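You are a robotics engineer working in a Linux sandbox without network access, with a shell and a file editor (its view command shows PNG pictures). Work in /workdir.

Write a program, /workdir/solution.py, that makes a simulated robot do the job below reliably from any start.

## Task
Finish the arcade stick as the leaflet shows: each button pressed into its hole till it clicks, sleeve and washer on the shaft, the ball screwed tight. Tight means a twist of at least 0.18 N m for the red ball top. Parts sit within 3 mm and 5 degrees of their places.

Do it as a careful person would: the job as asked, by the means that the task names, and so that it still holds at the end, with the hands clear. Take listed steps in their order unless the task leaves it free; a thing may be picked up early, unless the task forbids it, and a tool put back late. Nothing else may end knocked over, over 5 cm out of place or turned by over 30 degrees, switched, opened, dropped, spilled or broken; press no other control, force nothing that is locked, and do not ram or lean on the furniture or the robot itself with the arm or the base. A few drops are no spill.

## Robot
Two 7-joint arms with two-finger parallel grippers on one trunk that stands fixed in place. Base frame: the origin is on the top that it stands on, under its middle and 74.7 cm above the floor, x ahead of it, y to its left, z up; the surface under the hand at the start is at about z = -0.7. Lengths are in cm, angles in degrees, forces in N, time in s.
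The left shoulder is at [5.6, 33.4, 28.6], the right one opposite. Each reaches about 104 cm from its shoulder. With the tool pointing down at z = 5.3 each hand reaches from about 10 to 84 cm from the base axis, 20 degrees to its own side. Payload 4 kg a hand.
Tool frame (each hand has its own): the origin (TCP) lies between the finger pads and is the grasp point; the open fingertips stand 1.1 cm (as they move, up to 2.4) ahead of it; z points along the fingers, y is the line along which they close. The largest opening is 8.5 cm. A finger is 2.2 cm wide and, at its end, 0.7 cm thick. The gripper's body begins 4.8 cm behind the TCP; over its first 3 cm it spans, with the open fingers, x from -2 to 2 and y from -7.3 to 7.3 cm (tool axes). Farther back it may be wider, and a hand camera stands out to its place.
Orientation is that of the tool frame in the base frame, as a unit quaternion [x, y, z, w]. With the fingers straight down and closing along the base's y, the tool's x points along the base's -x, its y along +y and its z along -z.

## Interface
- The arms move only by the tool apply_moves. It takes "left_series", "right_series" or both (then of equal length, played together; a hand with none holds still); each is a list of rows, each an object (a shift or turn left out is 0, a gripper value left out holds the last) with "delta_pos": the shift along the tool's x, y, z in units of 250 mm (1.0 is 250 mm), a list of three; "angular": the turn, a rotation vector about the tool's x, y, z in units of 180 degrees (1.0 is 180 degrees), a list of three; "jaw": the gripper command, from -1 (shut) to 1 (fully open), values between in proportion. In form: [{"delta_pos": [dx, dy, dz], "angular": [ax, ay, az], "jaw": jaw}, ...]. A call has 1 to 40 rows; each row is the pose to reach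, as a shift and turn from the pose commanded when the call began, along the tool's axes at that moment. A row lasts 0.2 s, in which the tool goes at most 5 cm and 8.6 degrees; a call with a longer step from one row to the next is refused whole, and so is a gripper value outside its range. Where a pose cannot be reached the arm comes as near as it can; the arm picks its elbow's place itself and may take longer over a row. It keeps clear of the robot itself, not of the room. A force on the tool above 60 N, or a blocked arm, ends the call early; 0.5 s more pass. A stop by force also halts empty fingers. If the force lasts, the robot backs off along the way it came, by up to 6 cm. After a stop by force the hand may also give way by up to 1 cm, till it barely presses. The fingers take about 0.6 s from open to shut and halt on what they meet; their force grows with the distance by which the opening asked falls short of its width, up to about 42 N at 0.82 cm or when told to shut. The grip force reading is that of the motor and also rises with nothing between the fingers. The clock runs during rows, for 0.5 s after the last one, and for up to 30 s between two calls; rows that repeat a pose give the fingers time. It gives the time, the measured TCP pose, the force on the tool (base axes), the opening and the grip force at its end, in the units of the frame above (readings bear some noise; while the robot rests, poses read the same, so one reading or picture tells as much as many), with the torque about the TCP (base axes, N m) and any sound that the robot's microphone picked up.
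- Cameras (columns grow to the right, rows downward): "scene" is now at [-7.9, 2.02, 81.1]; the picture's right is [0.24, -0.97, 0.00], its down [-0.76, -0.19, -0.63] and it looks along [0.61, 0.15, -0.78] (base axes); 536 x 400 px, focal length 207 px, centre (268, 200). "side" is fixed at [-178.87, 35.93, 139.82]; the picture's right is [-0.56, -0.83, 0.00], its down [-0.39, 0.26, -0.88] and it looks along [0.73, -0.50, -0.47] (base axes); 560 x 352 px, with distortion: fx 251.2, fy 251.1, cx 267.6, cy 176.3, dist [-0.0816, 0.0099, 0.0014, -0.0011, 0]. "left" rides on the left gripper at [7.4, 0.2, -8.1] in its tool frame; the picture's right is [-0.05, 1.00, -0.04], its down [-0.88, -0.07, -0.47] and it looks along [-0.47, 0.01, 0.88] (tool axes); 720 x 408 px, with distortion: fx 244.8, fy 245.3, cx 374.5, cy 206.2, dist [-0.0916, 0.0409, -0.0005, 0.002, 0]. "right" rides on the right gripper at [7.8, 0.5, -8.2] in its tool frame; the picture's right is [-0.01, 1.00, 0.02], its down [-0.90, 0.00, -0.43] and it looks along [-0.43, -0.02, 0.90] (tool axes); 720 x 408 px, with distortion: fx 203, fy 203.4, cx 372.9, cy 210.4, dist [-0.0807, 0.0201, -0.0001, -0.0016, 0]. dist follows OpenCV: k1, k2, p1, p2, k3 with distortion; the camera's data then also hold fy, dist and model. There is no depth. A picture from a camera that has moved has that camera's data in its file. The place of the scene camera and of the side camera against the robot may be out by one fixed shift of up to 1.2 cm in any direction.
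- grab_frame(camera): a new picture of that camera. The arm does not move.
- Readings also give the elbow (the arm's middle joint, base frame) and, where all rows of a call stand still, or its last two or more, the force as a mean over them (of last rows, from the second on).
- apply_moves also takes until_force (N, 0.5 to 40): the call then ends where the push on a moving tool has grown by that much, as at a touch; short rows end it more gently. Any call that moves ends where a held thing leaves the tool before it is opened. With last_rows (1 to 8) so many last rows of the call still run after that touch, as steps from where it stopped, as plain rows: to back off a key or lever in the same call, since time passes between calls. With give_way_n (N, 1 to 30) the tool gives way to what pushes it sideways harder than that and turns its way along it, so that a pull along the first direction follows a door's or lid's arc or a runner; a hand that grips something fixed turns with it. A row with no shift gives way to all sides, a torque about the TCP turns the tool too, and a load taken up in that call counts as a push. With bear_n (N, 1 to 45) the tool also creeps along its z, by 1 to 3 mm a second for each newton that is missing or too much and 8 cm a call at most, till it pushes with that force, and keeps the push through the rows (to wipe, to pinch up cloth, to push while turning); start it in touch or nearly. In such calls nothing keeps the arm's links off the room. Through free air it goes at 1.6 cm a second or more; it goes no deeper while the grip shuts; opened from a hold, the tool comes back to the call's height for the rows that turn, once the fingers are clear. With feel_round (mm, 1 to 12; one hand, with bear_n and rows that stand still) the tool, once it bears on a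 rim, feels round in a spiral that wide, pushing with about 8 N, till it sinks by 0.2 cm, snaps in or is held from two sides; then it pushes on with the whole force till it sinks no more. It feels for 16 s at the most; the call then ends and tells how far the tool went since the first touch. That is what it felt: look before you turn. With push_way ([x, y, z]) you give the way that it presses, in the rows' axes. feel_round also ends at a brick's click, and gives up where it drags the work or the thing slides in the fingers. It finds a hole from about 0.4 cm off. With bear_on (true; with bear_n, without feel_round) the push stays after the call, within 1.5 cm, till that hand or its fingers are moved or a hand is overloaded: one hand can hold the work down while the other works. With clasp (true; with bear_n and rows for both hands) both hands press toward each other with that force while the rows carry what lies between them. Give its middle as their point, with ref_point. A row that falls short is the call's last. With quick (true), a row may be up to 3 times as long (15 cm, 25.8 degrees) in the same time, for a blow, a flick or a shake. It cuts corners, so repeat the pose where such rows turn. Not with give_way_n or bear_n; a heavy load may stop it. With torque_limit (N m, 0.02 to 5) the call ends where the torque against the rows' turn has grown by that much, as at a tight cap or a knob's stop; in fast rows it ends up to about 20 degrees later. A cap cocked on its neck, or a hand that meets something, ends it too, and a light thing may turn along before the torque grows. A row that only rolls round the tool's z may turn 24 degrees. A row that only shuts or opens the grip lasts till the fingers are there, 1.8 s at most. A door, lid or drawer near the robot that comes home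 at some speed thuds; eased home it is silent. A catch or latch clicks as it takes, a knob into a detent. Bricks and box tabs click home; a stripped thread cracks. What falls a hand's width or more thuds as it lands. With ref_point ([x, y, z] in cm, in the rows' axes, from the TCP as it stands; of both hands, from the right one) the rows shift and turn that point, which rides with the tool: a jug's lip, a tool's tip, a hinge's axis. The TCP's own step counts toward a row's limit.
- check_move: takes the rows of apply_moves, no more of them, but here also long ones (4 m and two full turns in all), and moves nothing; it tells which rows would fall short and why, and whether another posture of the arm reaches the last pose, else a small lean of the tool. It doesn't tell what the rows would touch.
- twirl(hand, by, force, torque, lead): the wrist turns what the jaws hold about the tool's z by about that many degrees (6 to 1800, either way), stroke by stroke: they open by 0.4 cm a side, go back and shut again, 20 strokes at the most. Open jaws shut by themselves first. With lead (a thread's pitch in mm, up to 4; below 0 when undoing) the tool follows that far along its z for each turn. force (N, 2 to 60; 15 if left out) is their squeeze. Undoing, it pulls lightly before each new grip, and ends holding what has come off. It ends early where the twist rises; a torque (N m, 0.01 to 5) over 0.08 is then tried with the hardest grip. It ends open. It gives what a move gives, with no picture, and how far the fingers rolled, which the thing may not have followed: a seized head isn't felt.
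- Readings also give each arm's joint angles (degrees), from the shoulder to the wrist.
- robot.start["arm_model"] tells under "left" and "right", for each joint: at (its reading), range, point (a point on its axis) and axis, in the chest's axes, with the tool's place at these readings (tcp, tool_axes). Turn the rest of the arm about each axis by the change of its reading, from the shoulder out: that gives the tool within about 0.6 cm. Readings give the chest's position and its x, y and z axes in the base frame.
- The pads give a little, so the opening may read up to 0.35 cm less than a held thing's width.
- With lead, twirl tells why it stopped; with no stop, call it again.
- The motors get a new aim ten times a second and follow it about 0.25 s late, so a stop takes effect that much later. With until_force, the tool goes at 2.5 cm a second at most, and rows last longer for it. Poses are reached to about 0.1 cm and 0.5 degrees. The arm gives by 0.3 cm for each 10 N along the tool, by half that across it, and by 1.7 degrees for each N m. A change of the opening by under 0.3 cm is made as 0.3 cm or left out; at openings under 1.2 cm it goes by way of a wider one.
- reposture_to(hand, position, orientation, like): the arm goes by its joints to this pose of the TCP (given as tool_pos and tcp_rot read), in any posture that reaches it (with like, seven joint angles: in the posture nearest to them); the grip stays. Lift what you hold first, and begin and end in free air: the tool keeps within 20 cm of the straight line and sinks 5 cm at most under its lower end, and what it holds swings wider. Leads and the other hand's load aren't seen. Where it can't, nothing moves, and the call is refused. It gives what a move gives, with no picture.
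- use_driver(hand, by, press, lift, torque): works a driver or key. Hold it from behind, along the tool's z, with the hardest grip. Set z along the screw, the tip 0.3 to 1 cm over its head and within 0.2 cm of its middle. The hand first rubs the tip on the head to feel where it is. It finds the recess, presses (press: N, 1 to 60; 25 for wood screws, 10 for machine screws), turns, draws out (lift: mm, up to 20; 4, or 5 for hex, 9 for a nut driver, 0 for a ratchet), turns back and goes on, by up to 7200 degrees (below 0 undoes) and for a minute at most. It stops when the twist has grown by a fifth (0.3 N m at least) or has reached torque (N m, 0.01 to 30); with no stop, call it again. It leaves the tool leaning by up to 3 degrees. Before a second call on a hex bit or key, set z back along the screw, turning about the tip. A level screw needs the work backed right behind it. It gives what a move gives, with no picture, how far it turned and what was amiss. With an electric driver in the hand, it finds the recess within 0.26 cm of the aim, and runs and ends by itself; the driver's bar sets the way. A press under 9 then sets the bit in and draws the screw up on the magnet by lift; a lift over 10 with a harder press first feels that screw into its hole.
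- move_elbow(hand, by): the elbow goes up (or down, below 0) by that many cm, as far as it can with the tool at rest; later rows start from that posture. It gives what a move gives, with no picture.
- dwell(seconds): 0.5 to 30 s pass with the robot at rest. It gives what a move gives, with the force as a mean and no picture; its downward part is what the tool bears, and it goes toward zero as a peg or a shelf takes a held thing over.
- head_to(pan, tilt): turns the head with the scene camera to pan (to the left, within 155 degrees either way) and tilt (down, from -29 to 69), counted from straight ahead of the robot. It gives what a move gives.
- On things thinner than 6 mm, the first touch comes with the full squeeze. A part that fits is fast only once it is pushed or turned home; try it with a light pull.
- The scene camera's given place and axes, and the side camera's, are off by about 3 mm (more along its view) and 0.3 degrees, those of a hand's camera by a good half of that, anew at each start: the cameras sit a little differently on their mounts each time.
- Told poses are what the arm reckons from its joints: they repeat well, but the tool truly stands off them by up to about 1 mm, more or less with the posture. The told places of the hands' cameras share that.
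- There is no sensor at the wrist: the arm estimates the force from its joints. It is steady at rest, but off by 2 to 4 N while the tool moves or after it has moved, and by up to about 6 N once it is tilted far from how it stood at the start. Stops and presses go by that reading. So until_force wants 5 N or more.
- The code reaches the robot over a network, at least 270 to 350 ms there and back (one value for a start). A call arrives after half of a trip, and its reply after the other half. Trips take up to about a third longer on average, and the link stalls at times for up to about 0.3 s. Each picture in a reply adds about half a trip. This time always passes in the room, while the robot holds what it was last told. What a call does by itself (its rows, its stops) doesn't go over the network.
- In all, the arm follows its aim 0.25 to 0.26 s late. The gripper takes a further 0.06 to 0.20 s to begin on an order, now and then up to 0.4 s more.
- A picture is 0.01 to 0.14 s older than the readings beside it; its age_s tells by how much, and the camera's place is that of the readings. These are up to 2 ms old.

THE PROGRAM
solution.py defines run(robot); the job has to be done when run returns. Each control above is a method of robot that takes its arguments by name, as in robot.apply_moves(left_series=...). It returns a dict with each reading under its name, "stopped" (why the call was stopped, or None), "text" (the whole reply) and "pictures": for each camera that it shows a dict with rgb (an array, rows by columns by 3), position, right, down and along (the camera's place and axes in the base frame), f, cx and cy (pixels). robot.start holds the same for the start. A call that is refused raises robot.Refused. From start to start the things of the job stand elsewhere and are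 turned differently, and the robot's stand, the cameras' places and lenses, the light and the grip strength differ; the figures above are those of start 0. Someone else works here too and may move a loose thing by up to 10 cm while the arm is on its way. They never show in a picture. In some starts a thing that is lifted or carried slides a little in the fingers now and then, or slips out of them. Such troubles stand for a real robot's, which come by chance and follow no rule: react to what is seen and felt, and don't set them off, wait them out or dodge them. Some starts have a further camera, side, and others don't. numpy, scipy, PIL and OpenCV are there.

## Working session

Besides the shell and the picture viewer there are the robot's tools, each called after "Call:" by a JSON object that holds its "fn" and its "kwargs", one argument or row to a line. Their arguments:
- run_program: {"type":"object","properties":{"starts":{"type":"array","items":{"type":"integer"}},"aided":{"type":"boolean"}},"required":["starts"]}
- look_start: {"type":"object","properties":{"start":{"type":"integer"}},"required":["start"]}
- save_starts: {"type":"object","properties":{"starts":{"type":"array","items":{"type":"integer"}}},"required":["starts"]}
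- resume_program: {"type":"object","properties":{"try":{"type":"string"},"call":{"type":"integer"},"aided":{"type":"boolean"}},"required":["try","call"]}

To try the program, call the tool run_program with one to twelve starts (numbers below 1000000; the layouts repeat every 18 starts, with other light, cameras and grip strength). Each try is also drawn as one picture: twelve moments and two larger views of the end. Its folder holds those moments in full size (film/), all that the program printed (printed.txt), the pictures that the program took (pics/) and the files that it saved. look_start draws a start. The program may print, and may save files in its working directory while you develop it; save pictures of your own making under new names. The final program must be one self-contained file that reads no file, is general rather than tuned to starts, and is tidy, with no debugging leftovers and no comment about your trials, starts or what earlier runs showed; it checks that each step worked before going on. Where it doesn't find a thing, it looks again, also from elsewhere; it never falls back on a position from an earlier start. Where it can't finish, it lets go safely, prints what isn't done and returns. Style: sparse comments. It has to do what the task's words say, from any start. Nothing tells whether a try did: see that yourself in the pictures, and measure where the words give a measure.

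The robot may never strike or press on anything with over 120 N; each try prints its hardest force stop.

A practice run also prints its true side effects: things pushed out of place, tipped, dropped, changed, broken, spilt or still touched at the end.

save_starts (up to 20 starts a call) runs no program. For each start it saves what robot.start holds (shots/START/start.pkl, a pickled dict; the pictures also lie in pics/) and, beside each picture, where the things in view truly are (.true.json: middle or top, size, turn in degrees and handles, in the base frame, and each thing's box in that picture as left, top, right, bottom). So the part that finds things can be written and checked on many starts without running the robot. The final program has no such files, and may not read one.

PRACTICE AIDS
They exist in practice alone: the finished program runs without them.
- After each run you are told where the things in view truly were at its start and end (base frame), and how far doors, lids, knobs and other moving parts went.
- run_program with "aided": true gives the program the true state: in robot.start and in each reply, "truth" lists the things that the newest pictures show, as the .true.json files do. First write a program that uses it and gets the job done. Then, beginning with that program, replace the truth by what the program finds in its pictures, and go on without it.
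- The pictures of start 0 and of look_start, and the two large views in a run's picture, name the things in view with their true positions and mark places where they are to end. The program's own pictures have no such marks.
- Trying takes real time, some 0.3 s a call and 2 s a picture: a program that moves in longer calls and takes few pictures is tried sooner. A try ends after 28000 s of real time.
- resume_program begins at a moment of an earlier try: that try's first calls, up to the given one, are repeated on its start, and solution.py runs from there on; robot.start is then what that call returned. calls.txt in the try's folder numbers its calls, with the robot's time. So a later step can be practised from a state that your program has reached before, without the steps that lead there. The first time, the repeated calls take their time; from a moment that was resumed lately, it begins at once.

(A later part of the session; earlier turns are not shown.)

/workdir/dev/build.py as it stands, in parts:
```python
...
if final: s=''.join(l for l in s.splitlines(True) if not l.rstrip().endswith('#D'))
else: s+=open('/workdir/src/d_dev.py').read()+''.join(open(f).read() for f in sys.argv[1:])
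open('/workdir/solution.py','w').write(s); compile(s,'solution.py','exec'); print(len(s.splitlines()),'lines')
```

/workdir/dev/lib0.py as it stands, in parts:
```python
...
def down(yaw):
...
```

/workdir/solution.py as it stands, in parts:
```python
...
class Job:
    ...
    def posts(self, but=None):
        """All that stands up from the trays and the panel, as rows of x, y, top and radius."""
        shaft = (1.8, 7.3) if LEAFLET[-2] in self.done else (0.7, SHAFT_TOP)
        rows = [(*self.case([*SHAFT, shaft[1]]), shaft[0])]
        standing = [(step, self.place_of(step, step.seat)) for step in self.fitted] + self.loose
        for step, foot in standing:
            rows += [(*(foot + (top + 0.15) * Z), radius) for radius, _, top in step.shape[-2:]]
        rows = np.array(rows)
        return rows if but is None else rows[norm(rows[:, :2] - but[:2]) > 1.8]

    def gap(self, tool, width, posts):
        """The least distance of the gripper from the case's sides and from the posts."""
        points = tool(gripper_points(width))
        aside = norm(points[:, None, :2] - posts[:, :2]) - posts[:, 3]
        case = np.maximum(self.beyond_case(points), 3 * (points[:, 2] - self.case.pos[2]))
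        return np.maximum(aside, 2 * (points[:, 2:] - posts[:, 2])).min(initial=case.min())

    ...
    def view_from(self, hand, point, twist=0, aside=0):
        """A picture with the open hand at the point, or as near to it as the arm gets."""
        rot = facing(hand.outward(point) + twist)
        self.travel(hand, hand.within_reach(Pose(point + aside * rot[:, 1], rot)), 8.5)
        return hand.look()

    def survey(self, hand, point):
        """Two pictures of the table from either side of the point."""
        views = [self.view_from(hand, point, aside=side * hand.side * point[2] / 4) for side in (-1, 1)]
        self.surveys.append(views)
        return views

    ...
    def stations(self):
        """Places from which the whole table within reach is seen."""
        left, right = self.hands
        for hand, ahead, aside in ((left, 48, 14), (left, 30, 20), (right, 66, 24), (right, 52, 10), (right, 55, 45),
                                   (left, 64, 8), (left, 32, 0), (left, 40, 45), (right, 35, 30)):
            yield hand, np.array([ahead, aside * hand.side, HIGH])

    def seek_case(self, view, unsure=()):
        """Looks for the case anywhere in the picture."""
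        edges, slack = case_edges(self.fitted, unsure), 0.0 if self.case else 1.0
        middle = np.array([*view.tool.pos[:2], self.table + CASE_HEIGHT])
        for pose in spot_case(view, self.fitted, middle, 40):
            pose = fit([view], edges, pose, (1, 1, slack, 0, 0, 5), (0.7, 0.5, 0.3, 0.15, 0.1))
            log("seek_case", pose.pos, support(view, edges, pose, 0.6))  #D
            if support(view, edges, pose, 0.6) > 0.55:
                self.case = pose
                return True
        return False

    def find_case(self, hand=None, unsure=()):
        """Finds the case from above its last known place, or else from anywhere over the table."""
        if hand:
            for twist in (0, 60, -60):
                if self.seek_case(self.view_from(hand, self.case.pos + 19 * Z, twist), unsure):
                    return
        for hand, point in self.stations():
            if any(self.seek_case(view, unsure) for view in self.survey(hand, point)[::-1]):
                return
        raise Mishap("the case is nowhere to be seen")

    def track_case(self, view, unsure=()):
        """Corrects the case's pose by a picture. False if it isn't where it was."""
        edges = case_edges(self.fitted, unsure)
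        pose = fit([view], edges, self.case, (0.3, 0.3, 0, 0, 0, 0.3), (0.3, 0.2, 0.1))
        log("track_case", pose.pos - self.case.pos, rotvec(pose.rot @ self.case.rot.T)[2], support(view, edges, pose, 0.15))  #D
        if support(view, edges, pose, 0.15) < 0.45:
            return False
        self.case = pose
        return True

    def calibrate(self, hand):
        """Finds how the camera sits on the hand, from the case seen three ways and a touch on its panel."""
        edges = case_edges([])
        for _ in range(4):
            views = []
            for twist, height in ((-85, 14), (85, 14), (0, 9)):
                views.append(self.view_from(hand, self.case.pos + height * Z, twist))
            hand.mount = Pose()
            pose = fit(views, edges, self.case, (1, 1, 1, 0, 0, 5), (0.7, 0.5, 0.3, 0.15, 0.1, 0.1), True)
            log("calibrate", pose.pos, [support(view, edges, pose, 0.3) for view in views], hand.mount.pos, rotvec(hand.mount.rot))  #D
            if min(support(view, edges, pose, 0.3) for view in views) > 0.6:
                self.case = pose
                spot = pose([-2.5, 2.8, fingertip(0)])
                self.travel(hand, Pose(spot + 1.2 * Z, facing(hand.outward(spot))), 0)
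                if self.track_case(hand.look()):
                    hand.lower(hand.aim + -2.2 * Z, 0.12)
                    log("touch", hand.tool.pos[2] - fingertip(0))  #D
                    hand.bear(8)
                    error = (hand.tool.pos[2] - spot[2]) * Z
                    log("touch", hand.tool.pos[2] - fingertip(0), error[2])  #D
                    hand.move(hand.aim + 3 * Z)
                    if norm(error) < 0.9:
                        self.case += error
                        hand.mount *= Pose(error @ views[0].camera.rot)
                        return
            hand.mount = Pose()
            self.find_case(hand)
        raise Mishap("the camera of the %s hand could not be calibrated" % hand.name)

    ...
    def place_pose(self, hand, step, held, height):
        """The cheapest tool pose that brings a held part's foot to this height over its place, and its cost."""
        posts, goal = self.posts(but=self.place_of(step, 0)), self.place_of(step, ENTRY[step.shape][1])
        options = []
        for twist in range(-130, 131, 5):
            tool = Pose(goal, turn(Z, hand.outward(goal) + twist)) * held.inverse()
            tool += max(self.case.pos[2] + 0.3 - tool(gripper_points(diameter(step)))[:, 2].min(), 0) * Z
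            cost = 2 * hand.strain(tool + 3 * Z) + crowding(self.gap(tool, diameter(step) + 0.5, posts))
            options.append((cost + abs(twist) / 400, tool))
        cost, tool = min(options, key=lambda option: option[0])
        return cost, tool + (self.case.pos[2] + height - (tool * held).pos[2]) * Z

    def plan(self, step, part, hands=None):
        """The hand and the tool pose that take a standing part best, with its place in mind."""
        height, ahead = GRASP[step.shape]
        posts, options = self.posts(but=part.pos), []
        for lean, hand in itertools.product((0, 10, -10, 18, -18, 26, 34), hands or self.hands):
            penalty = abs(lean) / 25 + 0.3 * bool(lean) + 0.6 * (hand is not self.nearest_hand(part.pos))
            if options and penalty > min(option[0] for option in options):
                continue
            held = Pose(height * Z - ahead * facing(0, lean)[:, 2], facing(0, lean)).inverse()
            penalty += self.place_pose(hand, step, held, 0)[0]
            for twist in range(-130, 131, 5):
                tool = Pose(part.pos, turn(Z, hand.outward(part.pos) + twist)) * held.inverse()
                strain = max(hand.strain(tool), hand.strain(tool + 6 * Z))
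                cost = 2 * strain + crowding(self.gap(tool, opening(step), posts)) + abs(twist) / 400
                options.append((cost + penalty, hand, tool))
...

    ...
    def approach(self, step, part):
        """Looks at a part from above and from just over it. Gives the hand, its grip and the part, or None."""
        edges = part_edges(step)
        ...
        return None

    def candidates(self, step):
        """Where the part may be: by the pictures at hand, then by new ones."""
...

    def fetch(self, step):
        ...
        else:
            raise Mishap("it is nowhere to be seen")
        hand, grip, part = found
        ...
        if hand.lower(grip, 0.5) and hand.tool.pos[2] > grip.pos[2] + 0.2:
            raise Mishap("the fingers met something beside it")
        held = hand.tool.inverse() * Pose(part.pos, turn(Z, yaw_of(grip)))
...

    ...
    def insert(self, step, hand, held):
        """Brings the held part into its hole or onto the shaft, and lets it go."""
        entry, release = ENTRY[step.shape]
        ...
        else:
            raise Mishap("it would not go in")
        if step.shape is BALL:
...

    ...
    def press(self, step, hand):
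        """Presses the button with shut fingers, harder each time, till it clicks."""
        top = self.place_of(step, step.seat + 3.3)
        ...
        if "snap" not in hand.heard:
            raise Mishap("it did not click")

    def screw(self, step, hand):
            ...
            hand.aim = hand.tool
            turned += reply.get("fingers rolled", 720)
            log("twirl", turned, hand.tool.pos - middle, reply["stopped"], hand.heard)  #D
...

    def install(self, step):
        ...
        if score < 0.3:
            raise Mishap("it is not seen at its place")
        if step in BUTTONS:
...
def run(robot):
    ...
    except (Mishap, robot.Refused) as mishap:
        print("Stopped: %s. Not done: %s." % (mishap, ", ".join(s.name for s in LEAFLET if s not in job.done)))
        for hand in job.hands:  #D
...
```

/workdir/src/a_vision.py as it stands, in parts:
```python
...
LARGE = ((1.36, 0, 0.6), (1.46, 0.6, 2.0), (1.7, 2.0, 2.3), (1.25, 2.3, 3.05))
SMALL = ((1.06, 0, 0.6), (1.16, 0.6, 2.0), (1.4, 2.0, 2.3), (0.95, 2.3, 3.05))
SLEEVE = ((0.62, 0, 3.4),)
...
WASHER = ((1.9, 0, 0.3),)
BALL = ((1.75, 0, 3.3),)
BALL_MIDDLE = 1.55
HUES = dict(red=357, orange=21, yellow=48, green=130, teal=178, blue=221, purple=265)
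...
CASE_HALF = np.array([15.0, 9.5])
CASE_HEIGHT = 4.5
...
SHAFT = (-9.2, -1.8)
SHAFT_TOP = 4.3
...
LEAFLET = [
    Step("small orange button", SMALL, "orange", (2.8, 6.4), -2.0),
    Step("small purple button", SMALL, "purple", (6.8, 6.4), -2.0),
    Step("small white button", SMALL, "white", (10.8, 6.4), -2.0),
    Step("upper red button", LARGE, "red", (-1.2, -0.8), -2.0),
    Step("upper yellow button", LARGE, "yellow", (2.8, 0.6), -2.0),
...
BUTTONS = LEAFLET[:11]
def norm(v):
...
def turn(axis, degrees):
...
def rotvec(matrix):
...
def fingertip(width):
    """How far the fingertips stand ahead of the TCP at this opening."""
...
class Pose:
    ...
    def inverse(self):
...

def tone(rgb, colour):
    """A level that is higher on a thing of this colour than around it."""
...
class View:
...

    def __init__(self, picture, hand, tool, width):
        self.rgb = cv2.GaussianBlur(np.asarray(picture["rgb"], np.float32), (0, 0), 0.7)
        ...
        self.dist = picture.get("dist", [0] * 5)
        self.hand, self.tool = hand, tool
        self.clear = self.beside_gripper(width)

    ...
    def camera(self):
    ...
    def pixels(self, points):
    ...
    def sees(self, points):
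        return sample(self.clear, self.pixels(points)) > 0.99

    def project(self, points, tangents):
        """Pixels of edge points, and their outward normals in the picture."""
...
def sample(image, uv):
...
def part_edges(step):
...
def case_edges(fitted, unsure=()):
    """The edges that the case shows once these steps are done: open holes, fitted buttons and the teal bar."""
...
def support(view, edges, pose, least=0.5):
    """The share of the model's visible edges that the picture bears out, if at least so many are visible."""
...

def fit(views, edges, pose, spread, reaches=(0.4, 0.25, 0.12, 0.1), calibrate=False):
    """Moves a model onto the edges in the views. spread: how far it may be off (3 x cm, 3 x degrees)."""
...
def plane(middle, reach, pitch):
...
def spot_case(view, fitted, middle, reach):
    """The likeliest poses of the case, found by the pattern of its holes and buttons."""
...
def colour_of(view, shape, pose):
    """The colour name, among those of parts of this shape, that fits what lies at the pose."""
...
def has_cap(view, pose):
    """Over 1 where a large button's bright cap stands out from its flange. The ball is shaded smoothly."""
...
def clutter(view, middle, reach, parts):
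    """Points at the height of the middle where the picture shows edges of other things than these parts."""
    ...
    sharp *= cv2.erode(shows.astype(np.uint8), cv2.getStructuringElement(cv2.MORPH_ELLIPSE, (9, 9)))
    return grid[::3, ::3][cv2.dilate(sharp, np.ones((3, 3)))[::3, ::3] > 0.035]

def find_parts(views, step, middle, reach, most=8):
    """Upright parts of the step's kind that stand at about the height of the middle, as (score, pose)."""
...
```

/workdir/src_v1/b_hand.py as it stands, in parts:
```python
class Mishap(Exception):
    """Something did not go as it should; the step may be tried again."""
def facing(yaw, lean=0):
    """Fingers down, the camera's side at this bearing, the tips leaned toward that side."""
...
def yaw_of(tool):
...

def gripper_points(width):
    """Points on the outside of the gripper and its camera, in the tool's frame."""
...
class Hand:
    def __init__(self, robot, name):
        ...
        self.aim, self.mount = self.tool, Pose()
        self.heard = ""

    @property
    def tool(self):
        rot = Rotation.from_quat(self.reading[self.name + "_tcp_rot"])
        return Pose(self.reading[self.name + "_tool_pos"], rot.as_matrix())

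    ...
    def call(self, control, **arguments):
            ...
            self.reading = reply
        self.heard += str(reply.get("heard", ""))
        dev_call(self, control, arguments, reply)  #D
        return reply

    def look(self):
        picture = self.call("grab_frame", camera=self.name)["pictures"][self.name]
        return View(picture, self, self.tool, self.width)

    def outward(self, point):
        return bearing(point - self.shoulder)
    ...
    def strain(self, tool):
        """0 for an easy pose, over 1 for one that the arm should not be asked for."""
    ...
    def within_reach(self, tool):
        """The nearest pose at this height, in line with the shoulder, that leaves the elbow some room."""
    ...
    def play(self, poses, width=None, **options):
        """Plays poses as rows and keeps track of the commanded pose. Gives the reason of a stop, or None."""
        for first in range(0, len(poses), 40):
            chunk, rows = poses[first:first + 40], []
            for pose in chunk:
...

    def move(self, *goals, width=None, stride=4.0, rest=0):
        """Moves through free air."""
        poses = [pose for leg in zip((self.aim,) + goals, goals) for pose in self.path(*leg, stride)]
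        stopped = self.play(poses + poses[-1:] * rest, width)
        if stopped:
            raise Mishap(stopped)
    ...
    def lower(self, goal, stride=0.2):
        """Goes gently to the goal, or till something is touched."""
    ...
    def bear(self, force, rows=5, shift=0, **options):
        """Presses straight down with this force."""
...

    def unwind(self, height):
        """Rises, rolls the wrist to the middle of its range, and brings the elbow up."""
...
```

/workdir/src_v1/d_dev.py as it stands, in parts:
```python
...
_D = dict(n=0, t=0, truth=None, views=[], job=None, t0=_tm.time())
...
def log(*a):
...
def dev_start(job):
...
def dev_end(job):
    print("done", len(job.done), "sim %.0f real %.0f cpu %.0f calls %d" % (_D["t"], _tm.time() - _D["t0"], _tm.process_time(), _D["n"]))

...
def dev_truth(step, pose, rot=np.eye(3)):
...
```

```bash
cd /workdir && python3 - <<'E'
s=open('src/a_vision.py').read()
s=s.replace("> 0.035]","> 0.028]")
s=s.replace("""    def __init__(self, picture, hand, tool, width):""","""    def __init__(self, picture, hand, tool, width, case=None):""")
s=s.replace("""        self.hand, self.tool = hand, tool
""","""        self.hand, self.tool, self.case = hand, tool, case
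""")
s=s.replace("""        return sample(self.clear, self.pixels(points)) > 0.99

    def project""","""        \"\"\"Which of the points lie in the picture, hidden neither by the gripper nor by the case's panel.\"\"\"
        shows, eye = sample(self.clear, self.pixels(points)) > 0.99, self.camera.pos
        if self.case and eye[2] > self.case.pos[2]:
            depth = np.maximum(self.case.pos[2] - 0.1 - points[..., 2:], 0)
            crossing = points + (eye - points) * depth / (depth + eye[2] - self.case.pos[2])
            shows &= (depth[..., 0] == 0) | (beyond(self.case, crossing) > 0)
        return shows

    def project""")
s=s.replace("""def tone(rgb""",'''def beyond(case, points):
    """The level distance of points from the case; below 0 over it."""
    over = np.abs(case.inverse()(points)[..., :2]) - CASE_HALF
    return norm(np.maximum(over, 0)) + np.minimum(over.max(-1), 0)


def tone(rgb''')
open('src/a_vision.py','w').write(s)

s=open('src/b_hand.py').read()
s=s.replace('''def gripper_points(width):''','''def pinch(point, yaw, lean, depth, width):
    """The tool pose that pinches the point, with the fingers' lowest corner this far below it."""
    rot, sin, cos = facing(yaw, lean), abs(np.sin(np.radians(lean))), np.cos(np.radians(lean))
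    inset = np.clip(depth / (sin + cos), 0.3, 1.1)
    ahead = fingertip(width) - (depth - inset * sin) / cos
    return Pose(point - rot @ [np.sign(lean) * (inset - 1.1), 0, ahead], rot)


def gripper_points(width):''')
s=s.replace('''        self.heard = ""

    @property
    def tool''','''        self.heard = ""
        self.asked = self.width
        self.held = self.taken_at = self.lost_at = None

    @property
    def tool''')
s=s.replace('''        self.heard += str(reply.get("heard", ""))
''','''        self.heard += str(reply.get("heard", ""))
        if self.held and (self.width < self.asked + 0.15 or "left the tool" in str(reply.get("stopped"))):
            self.held, self.lost_at = None, (self.tool * self.held).pos
''')
s=s.replace('''        for first in range(0, len(poses), 40):
''','''        self.asked = self.asked if width is None else width
        for first in range(0, len(poses), 40):
''')
s=s.replace('''        stopped = self.play(poses + poses[-1:] * rest, width)
''','''        stopped = self.play(poses, None if self.held else width)
''').replace("stride=4.0, rest=0)","stride=4.0)")
s=s.replace('''    def unwind(self''','''    def check_hold(self):
        if not self.held:
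            raise Mishap("it slipped out of the fingers")

    def let_go(self, rise):
        self.grip(self.width + 0.6)
        self.move(self.aim + rise * Z, stride=1.2)

    def unwind(self''')
open('src/b_hand.py','w').write(s)
E
cat > src/c_job.py <<'E'


HIGH = 34.0
TRAY_FLOOR = 0.5
WASHER_STAND = 1.3
# Heights above a part's foot: where it is pinched, and how low the fingertips go, so that it has room to slide.
GRASP = {LARGE: (2.15, 0.9), SMALL: (2.15, 0.9), SLEEVE: (2.5, 1.45), WASHER: (0.15, -0.65),
         BALL: (BALL_MIDDLE, 0.35)}
# Heights of a part's foot above the panel: where it meets its place, where it is safely in, and where it is let go.
ENTRY = {LARGE: (0, -0.3, -1.3), SMALL: (0, -0.3, -1.3), SLEEVE: (SHAFT_TOP, 2.0, 0.3),
         WASHER: (SHAFT_TOP, 2.2, 0.4), BALL: (SHAFT_TOP, 5.4, 3.6)}
THREAD = 0.6
PITCH = 0.1
TIGHT = 0.4

Sighting = namedtuple("Sighting", "step score pose")


def kind(step):
    return step.shape, step.colour


def diameter(step):
    return 2 * max(step.shape)[0]


def opening(step):
    return diameter(step) + 1.2


def crowding(gap):
    return (max(0.9 - gap, 0) / 0.5) ** 2


def clearance(points, posts):
    """The least distance of the points from posts, which are rows of x, y, top and radius."""
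    posts = np.reshape(posts, (-1, 4))
    aside = norm(points[:, None, :2] - posts[:, :2]) - posts[:, 3]
    return np.maximum(aside, 2 * (points[:, 2:] - posts[:, 2])).min(initial=9)


def as_posts(points, radius):
    return [(*point, radius) for point in points]


def lowest(tool, width):
    return tool(gripper_points(width))[:, 2].min()


def with_tips_at(tool, width, height):
    return tool + (height - lowest(tool, width)) * Z


class Bench:
    """What is known of the things on the table, and how the hands get about among them."""

    def __init__(self, robot):
        self.hands = [Hand(robot, name) for name in ("left", "right")]
        self.case = None
        self.done = []
        self.loose = []

    @property
    def panel(self):
        return self.case.pos[2] if self.case else CASE_HEIGHT - 0.3

    @property
    def table(self):
        return self.panel - CASE_HEIGHT

    @property
    def fitted(self):
        return [step for step in self.done if step in BUTTONS]

    @property
    def pending(self):
        return [step for step in LEAFLET if step not in self.done]

    @property
    def wanted(self):
        return list({kind(step): step for step in self.pending}.values())

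    def place_of(self, step, height):
        return self.case([*step.place, height])

    def floor(self, point):
        """The highest surface that a loose part may rest on at this place."""
        return self.panel if beyond(self.case, point) < 0 else self.table + TRAY_FLOOR

    def nearest_hand(self, point):
        return min(self.hands, key=lambda hand: norm(point - hand.shoulder))

    def posts(self, but=None):
        """All that stands up from the trays and the panel, as rows of x, y, top and radius."""
        shaft = (1.8, 7.3) if LEAFLET[-2] in self.done else (0.7, SHAFT_TOP)
        rows = [(*self.case([*SHAFT, shaft[1]]), shaft[0])]
        standing = [(step, Pose(self.place_of(step, step.seat))) for step in self.fitted]
        for step, pose in standing + [(step, pose) for step, score, pose in self.loose if score > 0.45]:
            rows += [(*(pose.pos + (top + 0.15) * Z), radius) for radius, _, top in step.shape[-2:]]
        rows = np.array(rows)
        return rows if but is None else rows[norm(rows[:, :2] - but[:2]) > 1.8]

    def gap(self, tool, width, posts):
        """The least distance of the gripper from the case's sides and from the posts."""
        points = tool(gripper_points(width))
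        sides = np.maximum(beyond(self.case, points), 9 * (points[:, 2] - self.panel))
        return min(clearance(points, posts), sides.min())

    def park(self, hand):
        yaw = 35 * hand.side
        goal = Pose([*(hand.shoulder + 45 * turn(Z, yaw)[:, 0])[:2], HIGH], facing(yaw))
        if norm(goal.pos - hand.aim.pos) > 2:
            clear = hand.aim + max(self.table + 16 - hand.aim.pos[2], 0) * Z
            high = Pose([*hand.aim.pos[:2], HIGH], facing(yaw_of(hand.aim)))
            hand.move(clear, hand.within_reach(high), goal)

    def safe_height(self, start, goal, width):
        """How high fingertips or a held part must be to pass over all that stands along this line."""
        posts, line = self.posts(), np.linspace(start[:2], goal[:2], 60)
        aside = norm(posts[:, None, :2] - line).min(1) - posts[:, 3] - max(width / 2 + 1.2, 2.6)
        return (posts[:, 2] - 1.3 * np.maximum(aside, 0)).max(initial=self.panel) + 1.3

    def travel(self, hand, goal, width=None):
        """Goes up, across and down to the goal, with the other hand out of the way."""
        for other in self.hands:
            if other is not hand:
                self.park(other)
        start, height = hand.aim, HIGH
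        if self.case:
            load = start.pos[2] - (start * hand.held).pos[2] if hand.held else 0
            height = self.safe_height(start.pos, goal.pos, max(hand.width, width or 0)) + max(load, 2.7)
        height = max(height, start.pos[2], goal.pos[2])
        up, over = (pose + (height - pose.pos[2]) * Z for pose in (start, goal))
        way = [up, over, goal]
        if height > self.table + 18:
            low = [pose + max(self.table + 15 - pose.pos[2], 0) * Z for pose in (start, goal)]
            way = [low[0], hand.within_reach(up), hand.within_reach(over), low[1], goal]
        if width is not None and way[0].pos[2] > start.pos[2] + 1:
            hand.move(way.pop(0))
        hand.move(*way, width=width, stride=2.0 if hand.held else 4.0)

    def carry(self, hand, goal):
        """Brings a held part to a pose over the panel by a low way that keeps off the shaft and open holes."""
        start, end = ((pose * hand.held).pos for pose in (hand.aim, goal))
        turns = plane(np.zeros(3), 14, 1).reshape(-1, 3)
        turns = self.case(turns[(np.abs(turns[:, :2]) < CASE_HALF).all(1) & (norm(turns[:, :2] - SHAFT) > 7)])
        ways = np.vstack([np.linspace(start, turns, 40), np.linspace(turns, end, 20)])[..., :2]
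        risk = 1 + sum(4 * (norm(ways[1:] - self.place_of(step, 0)[:2]) < (3.2 if step in BUTTONS else 6.5))
                       for step in self.pending)
        corner = turns[((risk * norm(np.diff(ways, axis=0))).sum(0) + 0.2 * norm(turns - end)).argmin()]
        via = goal + (corner - end)
        via += (self.safe_height(start, corner, hand.width) - corner[2]) * Z
        self.travel(hand, via)
        self.travel(hand, goal)

    def view_from(self, hand, point, twist=0, aside=0):
        """A picture with the open hand at the point, or as near to it as the arm gets."""
        rot = facing(hand.outward(point) + twist)
        self.travel(hand, hand.within_reach(Pose(point + aside * rot[:, 1], rot)), 8.5)
        return hand.look()

    def survey(self, hand, point):
        """Two pictures of the table from either side of the point."""
        return [self.view_from(hand, point, aside=side * hand.side * point[2] / 4) for side in (-1, 1)]

    def stations(self):
        """Places from which the whole table within reach is seen."""
        left, right = self.hands
        for hand, ahead, aside in ((left, 48, 14), (left, 30, 20), (right, 66, 24), (right, 52, 10), (right, 55, 45),
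                                   (left, 64, 8), (left, 32, 0), (left, 40, 45), (right, 35, 30)):
            yield hand, np.array([ahead, aside * hand.side, HIGH])

    def seek_case(self, view):
        """Looks for the case anywhere in the picture."""
        edges, slack = case_edges(self.fitted), 0.0 if self.case else 1.0
        for pose in spot_case(view, self.fitted, np.array([*view.tool.pos[:2], self.panel]), 40):
            pose = fit([view], edges, pose, (1, 1, slack, 0, 0, 5), (0.7, 0.5, 0.3, 0.15, 0.1))
            log("seek_case", pose.pos, support(view, edges, pose, 0.6))  #D
            if support(view, edges, pose, 0.6) > 0.55:
                self.case = pose
                return True
        return False

    def find_case(self, hand):
        """Finds the case from above its last known place, or else from anywhere over the table."""
        for twist in (0, 60, -60):
            if self.seek_case(self.view_from(hand, self.case.pos + 17 * Z, twist)):
                return
        for station in self.stations():
            if any(self.seek_case(view) for view in self.survey(*station)[::-1]):
                return
        raise Mishap("the case is nowhere to be seen")

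    def track_case(self, view):
        """Corrects the case's pose by a picture. False if it isn't where it was."""
        edges = case_edges(self.fitted)
        pose = fit([view], edges, self.case, (0.3, 0.3, 0, 0, 0, 0.3), (0.3, 0.2, 0.1))
        log("track_case", pose.pos - self.case.pos, rotvec(pose.rot @ self.case.rot.T)[2], support(view, edges, pose, 0.15))  #D
        if support(view, edges, pose, 0.15) < 0.45:
            return False
        self.case = pose
        return True

    def calibrate(self, hand):
        """Finds how the camera sits on the hand, from the case seen three ways and a touch on its panel."""
        edges = case_edges(self.fitted)
        for _ in range(4):
            views = [self.view_from(hand, self.case.pos + height * Z, twist)
                     for twist, height in ((-85, 14), (85, 14), (0, 9))]
            hand.mount = Pose()
            pose = fit(views, edges, self.case, (1, 1, 1, 0, 0, 5), (0.7, 0.5, 0.3, 0.15, 0.1, 0.1), True)
            log("calibrate", pose.pos, [support(view, edges, pose, 0.3) for view in views], hand.mount.pos, rotvec(hand.mount.rot))  #D
            if min(support(view, edges, pose, 0.3) for view in views) > 0.6:
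                self.case = pose
                spot = pose([-2.5, 2.8, fingertip(0)])
                self.travel(hand, Pose(spot + 1.2 * Z, facing(hand.outward(spot))), 0)
                if self.track_case(hand.look()):
                    hand.lower(hand.aim + -2.2 * Z, 0.12)
                    hand.bear(8)
                    error = (hand.tool.pos[2] - spot[2]) * Z
                    log("touch", hand.tool.pos[2] - fingertip(0), error[2])  #D
                    hand.move(hand.aim + 3 * Z)
                    if norm(error) < 0.9:
                        self.case += error
                        hand.mount *= Pose(error @ views[0].camera.rot)
                        return
            hand.mount = Pose()
            self.find_case(hand)
        raise Mishap("the camera of the %s hand could not be calibrated" % hand.name)

    def sightings(self, step, views, middle, reach, least=0.45):
        """Finds loose parts of the step's kind at about the height of the middle, and keeps them in mind."""
        for view in views:
            view.case = self.case
        found = [Sighting(step, score, pose) for score, pose in find_parts(views, step, np.array(middle), reach)
                 if score > least and self.may_be_loose(pose)]
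        for new in found:
            same = [old for old in self.known(step) if norm(old.pose.pos - new.pose.pos) < 1.5]
            bonus = 0.2 * (len(views) > 1 and views[0].tool.pos[2] < HIGH - 3)
            self.loose = [old for old in self.loose if old not in same]
            self.loose.append(new._replace(score=max([old.score for old in same] + [new.score + bonus])))
        return found

    def may_be_loose(self, part):
        if any(norm((part.pos - self.place_of(step, 0))[:2]) < 1.5 for step in self.fitted):
            return False
        return -2.4 < part.pos[2] - self.floor(part.pos) < 2

    def known(self, step):
        return sorted((entry for entry in self.loose if kind(entry.step) == kind(step)), key=lambda e: -e.score)

    def forget(self, point, step=None):
        self.loose = [entry for entry in self.loose
                      if norm(entry.pose.pos - point) > 1.8 or step and kind(entry.step) != kind(step)]

    def note(self, steps, views, reach=30, least=0.45):
        """Looks for these parts on the table and in the trays."""
        for step in steps:
            height = self.table + (WASHER_STAND if step.shape is WASHER else TRAY_FLOOR)
            self.sightings(step, views, [*views[-1].tool.pos[:2], height], reach, least)

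    def prepare(self):
        """Finds the case and the coloured parts from high up, then calibrates and looks at the parts closely."""
        for hand in self.hands:
            hand.unwind(HIGH)
        coloured, surveys = [step for step in self.wanted if step.colour in HUES], []
        for index, station in enumerate(self.stations()):
            surveys.append(self.survey(*station))
            if self.case or any(self.seek_case(view) for view in surveys[-1][::-1]):
                while surveys:
                    self.note(coloured, surveys.pop(), least=0.55)
                if index >= 2 and all(self.known(step) for step in coloured):
                    break
        if not self.case:
            raise Mishap("the case is nowhere to be seen")
        for hand in self.hands:
            self.calibrate(hand)
            feet = [entry.pose.pos for entry in self.loose if self.nearest_hand(entry.pose.pos) is hand]
            if feet:
                self.note(self.wanted, self.survey(hand, np.median(feet, 0) + 18 * Z))
        log("stock", [(entry.step.name, entry.score, entry.pose.pos) for entry in self.loose])  #D


class Job(Bench):
    """The steps of the leaflet."""

    def __init__(self, robot):
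        super().__init__(robot)
        self.mishaps = Mishap, robot.Refused
        self.snags = []

    def candidates(self, step):
        """Where the part may be: where it was seen, round about there, and then anywhere on the table."""
        log("candidates", [(entry.score, entry.pose.pos) for entry in self.known(step)])  #D
        for entry in self.known(step)[:3]:
            yield entry.pose
            point = np.array([*entry.pose.pos[:2], self.table + 20])
            yield from self.search(step, self.nearest_hand(point), point)
        for station in self.stations():
            yield from self.search(step, *station)

    def search(self, step, hand, point):
        views = self.survey(hand, point)
        heights = [self.table + TRAY_FLOOR / 2, self.panel]
        heights += [self.table + WASHER_STAND] * (step.shape is WASHER) + [self.panel - 1.8] * (step in BUTTONS)
        found = [entry for height in heights for entry in self.sightings(step, views, [*point[:2], height], point[2], 0.5)]
        found.sort(key=lambda entry: norm((entry.pose.pos - point)[:2]) / 80 - entry.score)
        log("search", [(entry.score, entry.pose.pos) for entry in found])  #D
        return [entry.pose for entry in found[:2]]

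    def place_pose(self, hand, step, held, height):
        """The cheapest tool pose that brings a held part's foot to this height over its place, and its cost."""
        posts, goal = self.posts(but=self.place_of(step, 0)), self.place_of(step, ENTRY[step.shape][2])
        options = []
        for twist in range(-130, 131, 5):
            tool = Pose(goal, turn(Z, hand.outward(goal) + twist)) * held.inverse()
            tool += max(self.panel + 0.35 - lowest(tool, diameter(step)), 0) * Z
            cost = 2 * hand.strain(tool + 3 * Z) + crowding(self.gap(tool + 0.2 * Z, diameter(step) + 0.5, posts))
            options.append((cost + abs(twist) / 400, tool))
        cost, tool = min(options, key=lambda option: option[0])
        return cost, tool + (self.panel + height - (tool * held).pos[2]) * Z

    def grip_depth(self, step, part):
        """How far below the pinched point the fingertips can go."""
        height, tips = GRASP[step.shape]
        floor = self.floor(part.pos) - part.pos[2]
        return max(height - max(tips, (floor if floor > 1 else min(floor, 0)) + 0.1), 0.1)

    def plan(self, step, part, hands=None, litter=()):
        """The hand and the tool pose that take a standing part best, with its place in mind."""
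        posts, options = np.vstack([self.posts(but=part.pos), *self.snags]), []
        point, depth = GRASP[step.shape][0] * Z, self.grip_depth(step, part)
        for lean, hand in itertools.product((0, 10, -10, 18, -18, 26, 34), hands or self.hands):
            penalty = (abs(lean) / 25 + 0.3 * bool(lean)) / min(depth + 0.1, 1)
            penalty += 0.6 * (hand is not self.nearest_hand(part.pos))
            if options and penalty > min(option[0] for option in options):
                continue
            held = pinch(point, 0, lean, depth, diameter(step)).inverse()
            penalty += self.place_pose(hand, step, held, 0)[0]
            for twist in range(-130, 131, 5):
                tool = Pose(part.pos, turn(Z, hand.outward(part.pos) + twist)) * held.inverse()
                cost = 2 * max(hand.strain(tool), hand.strain(tool + 6 * Z)) + abs(twist) / 400
                cost += crowding(self.gap(tool, opening(step), posts))
                cost += crowding(clearance(tool(gripper_points(opening(step)))[:12], litter)) / 2
                options.append((cost + penalty, hand, tool))
        cost, hand, tool = min(options, key=lambda option: option[0])
        log("plan", hand.name, cost, "twist", hand.twist(tool), "z", tool.rot[:, 2], "gap", self.gap(tool, opening(step), posts), clearance(tool(gripper_points(opening(step)))[:12], litter), "strain", hand.strain(tool))  #D
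        return hand, tool

    def is_kind(self, step, views, part):
        """Whether the pictures show this kind of part rather than another of its colour."""
        def score(shape):
            edges = part_edges(step._replace(shape=shape))
            pose = fit(views, edges, part, (0.5, 0.5, 0.2, 0, 0, 0))
            return sum(support(view, edges, pose) for view in views)
        if step.colour == "red":
            log("has_cap", [has_cap(view, part) for view in views])  #D
            return (np.mean([has_cap(view, part) for view in views]) > 1) == (step.shape is LARGE)
        return step not in BUTTONS or max((LARGE, SMALL), key=score) is step.shape

    def note_neighbours(self, view, part):
        before = [entry for entry in self.loose if norm(entry.pose.pos - part.pos) < 7 and view.sees(entry.pose.pos)]
        for step in self.wanted:
            height = self.floor(part.pos) + (WASHER_STAND - TRAY_FLOOR) * (step.shape is WASHER)
            self.sightings(step, [view], [*part.pos[:2], height], 8, 0.5)
        self.loose = [entry._replace(score=0.3) if entry in before else entry for entry in self.loose]

    def approach(self, step, part):
        """Looks at a part from above and from just over it. Gives the hand, its grip and the part, or None."""
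        edges, width, top = part_edges(step), opening(step), step.shape[-1][2]
        for _ in range(4):
            hand, grip = self.plan(step, part)
            ahead, aside = turn(Z, yaw_of(grip)).T[:2]
            hover = grip + 4.5 * np.sign(aside @ (self.case.pos - part.pos)) * aside + -2.5 * ahead
            height = max(part.pos[2] + top + 6.5, self.safe_height(hover.pos, grip.pos, width))
            hover = hand.within_reach(with_tips_at(hover, width, height))
            self.travel(hand, hover, width)
            above = hand.look()
            self.forget(part.pos, step)
            found = self.sightings(step, [above], part.pos, 2.5, 0.4)
            log("above", [(entry.score, entry.pose.pos) for entry in found])  #D
            if not found:
                return None
            part = found[0].pose
            self.note_neighbours(above, part)
            rim = np.array([*part.pos[:2], self.table + 1.4])
            litter = clutter(above, rim, 4.5, [(step.shape, part)]) if beyond(self.case, rim) > 0 else []
            hand, grip = self.plan(step, part, [hand], as_posts(np.add(litter, 0.5 * Z) if len(litter) else [], 0))
            near = with_tips_at(grip, width, part.pos[2] + max(top + 1.5, 3.2))
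            hand.move(near + (hover.pos[2] - near.pos[2]) * Z, near)
            views = [above, hand.look(self.case)]
            seen = fit(views, edges, part, (0.5, 0.5, 0.5, 0, 0, 0))
            log("near", seen.pos, seen.pos - part.pos, [support(view, edges, seen) for view in views], dev_truth(step, seen))  #D
            if min(support(view, edges, seen) for view in views) > 0.4:
                if not self.is_kind(step, views, seen):
                    break
                return hand, grip + (seen.pos - part.pos), seen
        self.forget(part.pos, step)
        return None

    def take(self, step, hand, grip, part, depth):
        """Lowers the open fingers to the grip and closes them. For a shallow grip they feel for the floor."""
        size = diameter(step)
        hand.move(grip + (hand.aim.pos[2] - grip.pos[2] - 0.6) * Z)
        if hand.lower(grip + -0.7 * (depth < 0.5) * Z, 0.5):
            short = hand.tool.pos[2] - grip.pos[2]
            log("touched", short, hand.force)  #D
            if short > 0.3 and (not self.snags or short > depth - 0.3):
                raise self.snag(hand, "the fingers met something beside it")
            hand.move(hand.aim + (fingertip(size) - fingertip(hand.width) + 0.04) * Z)
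        held = hand.tool.inverse() * part
        held.pos[1] = 0
        hand.grip(size - 0.45)
        if abs(hand.width - size) > 0.22:
            log("width", hand.width)  #D
            hand.grip(opening(step))
            raise self.snag(hand, "the fingers did not close on it")
        hand.held, hand.taken_at = held, hand.aim
        self.forget(part.pos)
        self.see_held(step, hand, hand.look())  #D
        hand.held = held  #D
        hand.move(hand.aim + 2 * Z, stride=0.6)

    def snag(self, hand, what):
        self.snags += as_posts(hand.tool(gripper_points(hand.width))[[2, 3]] + 0.3 * Z, 0.4)
        return Mishap(what)

    def fetch(self, step):
        """Finds the part and takes it. Gives the hand."""
        for guess in self.candidates(step):
            found = self.approach(step, guess)
            if found:
                hand, grip, part = found
                self.take(step, hand, grip, Pose(part.pos, turn(Z, yaw_of(grip))), self.grip_depth(step, part))
                return hand
        raise Mishap("it is nowhere to be seen")

    def see_held(self, step, hand, view):
        """Corrects the held part's pose by how far the picture shows it to have slid down."""
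        def edges(eye):
            return [group for group in part_edges(step)(eye) if group[2] != "lit"]
        hand.check_hold()
        part = view.tool * hand.held
        slide = max(np.arange(0, 1.5, 0.05), key=lambda k: support(view, edges, part + -k * Z, 0.3) + 0.15 * (k == 0))
        log("held", hand.held.pos, "slide", slide, support(view, edges, part, 0.3), support(view, edges, part + -slide * Z, 0.3), dev_truth(step, part))  #D
        hand.held = view.tool.inverse() * (part + -slide * Z)

    def insert(self, step, hand):
        """Brings the held part into its hole or onto the shaft, and lets it go."""
        entry, inside, release = ENTRY[step.shape]
        hand.check_hold()
        self.carry(hand, self.place_pose(hand, step, hand.held, entry + 1.7)[1])
        for attempt in range(4):
            view = hand.look()
            self.see_held(step, hand, view)
            held = hand.held
            if not self.track_case(view):
                self.find_case(hand)
                self.travel(hand, self.place_pose(hand, step, held, entry + 1.7)[1])
                continue
            goal = self.place_pose(hand, step, held, release)[1]
            goal += max(self.panel + 0.35 - lowest(goal, hand.width), 0) * Z
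            start = goal + (hand.aim.pos[2] - goal.pos[2] - 0.3) * Z
            hand.move(start, stride=0.6)
            hand.lower(goal)
            if step.shape is BALL or attempt and (hand.tool * held).pos[2] > self.panel + inside:
                log("feel", (hand.tool * held).pos[2] - self.panel)  #D
                hand.bear(8, feel_round=3)
                log("felt", (hand.tool * held).pos - self.place_of(step, 0), hand.reading["stopped"])  #D
            log("inserted", (hand.tool * held).pos[2] - self.panel, hand.tool.pos[2] - goal.pos[2], hand.force)  #D
            hand.check_hold()
            if (hand.tool * held).pos[2] < self.panel + inside:
                if step.shape is BALL:
                    self.start_thread(hand)
                return hand.let_go(3.8 if step in BUTTONS else 5.5)
            hand.move(start + 0.6 * Z)
        raise Mishap("it would not go in")

    def start_thread(self, hand):
        axis, start = Pose((hand.aim * hand.held).pos), hand.aim + -0.15 * Z
        hand.play([axis * Pose(rot=turn(Z, -angle)) * axis.inverse() * start for angle in range(6, 91, 6)])

    def height_in_place(self, step, hand):
        """How far above its seat a picture shows the part at its place; None if it isn't there."""
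        view, seat = hand.look(), Pose(self.place_of(step, step.seat))
        edges = part_edges(step._replace(shape=step.shape[-2:]) if step in BUTTONS else step)
        poses = [fit([view], edges, seat + height * Z, (0.04, 0.04, 0.4, 0, 0, 0)) for height in (0.2, 0.8, 1.4)]
        pose = max(poses, key=lambda pose: support(view, edges, pose))
        log("in_place", support(view, edges, pose), pose.pos - seat.pos, colour_of(view, step.shape, pose), dev_truth(step, seat))  #D
        if support(view, edges, pose) < 0.4 or colour_of(view, step.shape, pose) != step.colour:
            return None
        return pose.pos[2] - seat.pos[2]

    def press(self, step, hand, height):
        """Presses the button with shut fingers, harder each time, till it clicks."""
        top = self.place_of(step, step.seat + 3.3)
        tool = Pose(top - fingertip(0) * hand.aim.rot[:, 2], hand.aim.rot)
        hand.grip(0)
        hand.move(tool + (max(height, 0.2) + 0.5) * Z, stride=1.0)
        hand.lower(tool + -0.3 * Z)
        for force in (20, 32, 45, 45):
            if not self.clicked:
                log("press", hand.tool.pos[2] - tool.pos[2], hand.force)  #D
                hand.bear(force, 7, 0.025 * hand.force * (1, 1, 0))
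        if not self.clicked:
            hand.play([hand.aim + -depth * Z for depth in (0.1, 0.2, 0.3, 0.3)])
        log("pressed", hand.tool.pos[2] - tool.pos[2], hand.force, self.clicked)  #D
        hand.move(tool + 4 * Z, stride=1.5)
        if not self.clicked:
            raise Mishap("it did not click")

    @property
    def clicked(self):
        return any(sound in hand.heard for hand in self.hands for sound in ("snap", "click"))

    def screw(self, step, hand):
        middle = self.place_of(step, step.seat + THREAD + BALL_MIDDLE + 1.25)
        tool = Pose(middle, facing(hand.outward(middle)))
        hand.move(tool + 5.5 * Z, width=opening(step))
        hand.move(tool, stride=1.2)
        hand.grip(0)
        hand.bear(6)
        turned = 0
        while turned < 8 * 360:
            reply = hand.call("twirl", hand=hand.name, by=720, force=20, torque=TIGHT, lead=10 * PITCH)
            hand.aim = hand.tool
            turned += reply.get("fingers rolled", 720)
            log("twirl", turned, hand.tool.pos - middle, reply["stopped"], hand.heard)  #D
            if reply["stopped"]:
                break
        hand.move(hand.aim + 5.5 * Z, stride=1.2)
        height = self.height_in_place(step, hand)
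        hand.unwind(self.table + 22)
        if "torque asked" not in str(reply["stopped"]) or height is None:
            raise Mishap("it is not tight")

    def put_back(self, hand):
        """Sets a held part down where it was taken."""
        self.travel(hand, hand.taken_at + 2 * Z)
        hand.lower(hand.taken_at + -0.2 * Z)
        hand.let_go(4)

    def regroup(self, step):
        """Frees the hands after a mishap, and keeps in mind where the part was last held."""
        for hand in self.hands:
            hand.aim = hand.tool
            if hand.held:
                self.put_back(hand)
            if hand.lost_at is not None:
                self.loose.append(Sighting(step, 1.5, Pose([*hand.lost_at[:2], self.floor(hand.lost_at)])))

    def look_at_place(self, step):
        """Finds the case again and brings a hand over the step's place. Gives the hand."""
        self.find_case(min(self.hands, key=lambda hand: norm(hand.aim.pos - self.case.pos)))
        part = Pose(self.place_of(step, step.seat + 0.5))
        hand, grip = self.plan(step, part)
        self.travel(hand, with_tips_at(grip, 4, self.panel + max(step.seat + 6, 4.2)), opening(step))
        self.track_case(hand.look())
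        return hand

    def attempt(self, step):
        height = None
        if any(hand.lost_at is not None for hand in self.hands):
            hand = self.look_at_place(step)
            height = self.height_in_place(step, hand)
        if height is None:
            for hand in self.hands:
                hand.lost_at = None
            hand = self.fetch(step)
            self.insert(step, hand)
            height = self.height_in_place(step, hand)
        if height is None:
            raise Mishap("it is not seen at its place")
        self.forget(self.place_of(step, 0))
        if step in BUTTONS:
            self.press(step, hand, height)
        elif step.shape is BALL:
            self.screw(step, hand)

    def install(self, step):
        log("=====", step.name)  #D
        self.snags = []
        for hand in self.hands:
            hand.heard, hand.lost_at = "", None
        for _ in range(4):
            try:
                self.attempt(step)
                return self.done.append(step)
            except self.mishaps as mishap:
                print("The %s: %s." % (step.name, mishap))
                log("MISHAP", mishap)  #D
                self.regroup(step)
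        raise Mishap("the %s could not be fitted" % step.name)


def run(robot):
    job = Job(robot)
    dev_start(job)  #D
    try:
        job.prepare()
        for step in LEAFLET:
            job.install(step)
    except job.mishaps as mishap:
        print("Stopped: %s. Not done: %s." % (mishap, ", ".join(step.name for step in job.pending)))
    for hand in job.hands:
        job.park(hand)
    dev_end(job)  #D
E
python3 - <<'E'
s=open('/workdir/src/b_hand.py').read()
s=s.replace("def look(self):","def look(self, case=None):").replace("self.tool, self.width)\n\n    def outward","self.tool, self.width, case)\n\n    def outward")
open('/workdir/src/b_hand.py','w').write(s)
s=open('/workdir/src/d_dev.py').read()
s=s.replace('''"sim %.0f real %.0f cpu %.0f calls %d" % (_D["t"], _tm.time() - _D["t0"], _tm.process_time(), _D["n"]))''','''"sim %.0f real %.0f cpu %.0f MB %d" % (_D["t"], _tm.time() - _D["t0"], _tm.process_time(), __import__("resource").getrusage(0).ru_maxrss / 1000))''')
open('/workdir/src/d_dev.py','w').write(s)
E
python3 dev/build.py && python3 -m pyflakes solution.py
```

```text
1315 lines
python3.13: No module named pyflakes
```

Call:
{"fn": "run_program", "kwargs": {
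  "starts": [19,0],
  "aided": true
}}

```text
start 19: the program ran to its end; ended at 942 s after 405 calls; force stops 0; side effects: none; picture: runs/015_start19/film.png
truly, at the start (base frame, cm): arcade stick case middle [50.6, -8.2, 4.3], turned 133.0 degrees; shaft sleeve middle [70.6, -34.6, 2.1], turned -138.0 degrees; dust washer middle [76.2, -26.3, 1.4], turned -53.0 degrees; large red button middle [36.1, 14.6, 2.1], turned 167.0 degrees; large yellow button middle [27.5, 15.5, 2.1], turned -151.0 degrees; large green button middle [31.8, 11.5, 2.1], turned -113.0 degrees; large blue button middle [48.1, 23.2, 1.6], turned -124.0 degrees; large white button middle [30.7, 3.8, 2.1], turned 120.0 degrees; large red button middle [25.6, 8.6, 2.1], turned 61.0 degrees; large yellow button middle [48.5, 15.6, 1.6], turned -69.0 degrees; large green button middle [34.3, 19.2, 2.1], turned -142.0 degrees; small orange button middle [77.0, -14.6, 2.1], turned 139.0 degrees; small purple button middle [67.4, -26.6, 2.1], turned 130.0 degrees; small white button middle [72.0, -22.5, 2.1], turned -75.0 degrees; red ball top middle [79.1, -19.9, 2.1], turned -60.0 degrees; arcade stick leaflet middle [30.6, -26.6, 13.2], turned 128.0 degrees
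truly, at the end (base frame, cm): arcade stick case middle [50.6, -8.2, 4.3], turned 133.0 degrees; shaft sleeve middle [58.2, -13.7, 6.1], turned -102.0 degrees; dust washer middle [58.2, -13.6, 4.6], turned -36.0 degrees; large red button middle [51.4, -3.6, 4.1], turned -158.0 degrees; large yellow button middle [48.7, -0.7, 4.1], turned 162.0 degrees; large green button middle [45.6, -3.6, 4.1], turned -155.0 degrees; large blue button middle [43.3, -0.2, 4.1], turned 149.0 degrees; large white button middle [55.2, -5.6, 4.1], turned 176.0 degrees; large red button middle [52.0, -8.5, 4.1], turned 70.0 degrees; large yellow button middle [48.3, -6.5, 4.1], turned -78.0 degrees; large green button middle [46.4, 2.7, 4.1], turned 144.0 degrees; small orange button middle [44.0, -10.4, 4.1], turned 138.0 degrees; small purple button middle [41.3, -7.5, 4.1], turned 84.0 degrees; small white button middle [38.6, -4.6, 4.1], turned -96.0 degrees; red ball top middle [58.2, -13.7, 9.4], turned -88.0 degrees; arcade stick leaflet middle [30.6, -26.6, 13.2], turned 128.0 degrees
The small purple button: stopped in row 15 (right hand): the held thing left the tool; the commanded pose is now the measured one.
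done 14 sim 942 real 1312 cpu 39 MB 188

start 0: the program ran to its end; ended at 886 s after 380 calls; force stops 0; side effects: none; picture: runs/015_start0/film.png
truly, at the start (base frame, cm): arcade stick case middle [55.6, -3.3, 3.7], turned 135.0 degrees; shaft sleeve middle [67.6, -29.2, 1.5], turned 140.0 degrees; dust washer middle [75.3, -26.8, 0.7], turned 137.0 degrees; large red button middle [31.1, 17.8, 1.4], turned -13.0 degrees; large yellow button middle [24.7, 11.3, 1.4], turned 139.0 degrees; large green button middle [36.6, 19.8, 1.4], turned -110.0 degrees; large blue button middle [39.0, 28.5, 1.4], turned 162.0 degrees; large white button middle [39.6, 16.3, 1.4], turned -2.0 degrees; large red button middle [31.3, 6.9, 1.4], turned -4.0 degrees; large yellow button middle [36.8, 10.9, 1.4], turned -4.0 degrees; large green button middle [43.8, 19.8, 1.4], turned -151.0 degrees; small orange button middle [77.1, -15.6, 1.4], turned 78.0 degrees; small purple button middle [64.4, -21.9, 1.4], turned -38.0 degrees; small white button middle [72.3, -19.6, 1.4], turned -65.0 degrees; red ball top middle [81.0, -24.0, 1.5], turned -43.0 degrees; button tray middle [35.4, 16.2, -0.2], turned 137.0 degrees
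truly, at the end (base frame, cm): arcade stick case middle [55.6, -3.4, 3.7], turned 134.0 degrees; shaft sleeve middle [63.3, -8.7, 5.5], turned -155.0 degrees; dust washer middle [63.3, -8.7, 3.9], turned -168.0 degrees; large red button middle [56.2, 1.2, 3.5], turned 30.0 degrees; large yellow button middle [53.4, 4.0, 3.5], turned 60.0 degrees; large green button middle [50.4, 1.0, 3.5], turned -126.0 degrees; large blue button middle [48.0, 4.3, 3.5], turned 80.0 degrees; large white button middle [60.0, -0.7, 3.5], turned 16.0 degrees; large red button middle [57.0, -3.7, 3.5], turned 7.0 degrees; large yellow button middle [53.2, -1.8, 3.5], turned -2.0 degrees; large green button middle [51.1, 7.3, 3.5], turned 147.0 degrees; small orange button middle [49.0, -5.9, 3.5], turned 147.0 degrees; small purple button middle [46.2, -3.0, 3.5], turned -83.0 degrees; small white button middle [43.4, -0.2, 3.5], turned -46.0 degrees; red ball top middle [63.3, -8.7, 8.8], turned -90.0 degrees; arcade stick leaflet middle [33.4, -26.5, 12.5], turned 149.0 degrees
done 14 sim 886 real 1218 cpu 36 MB 189
```

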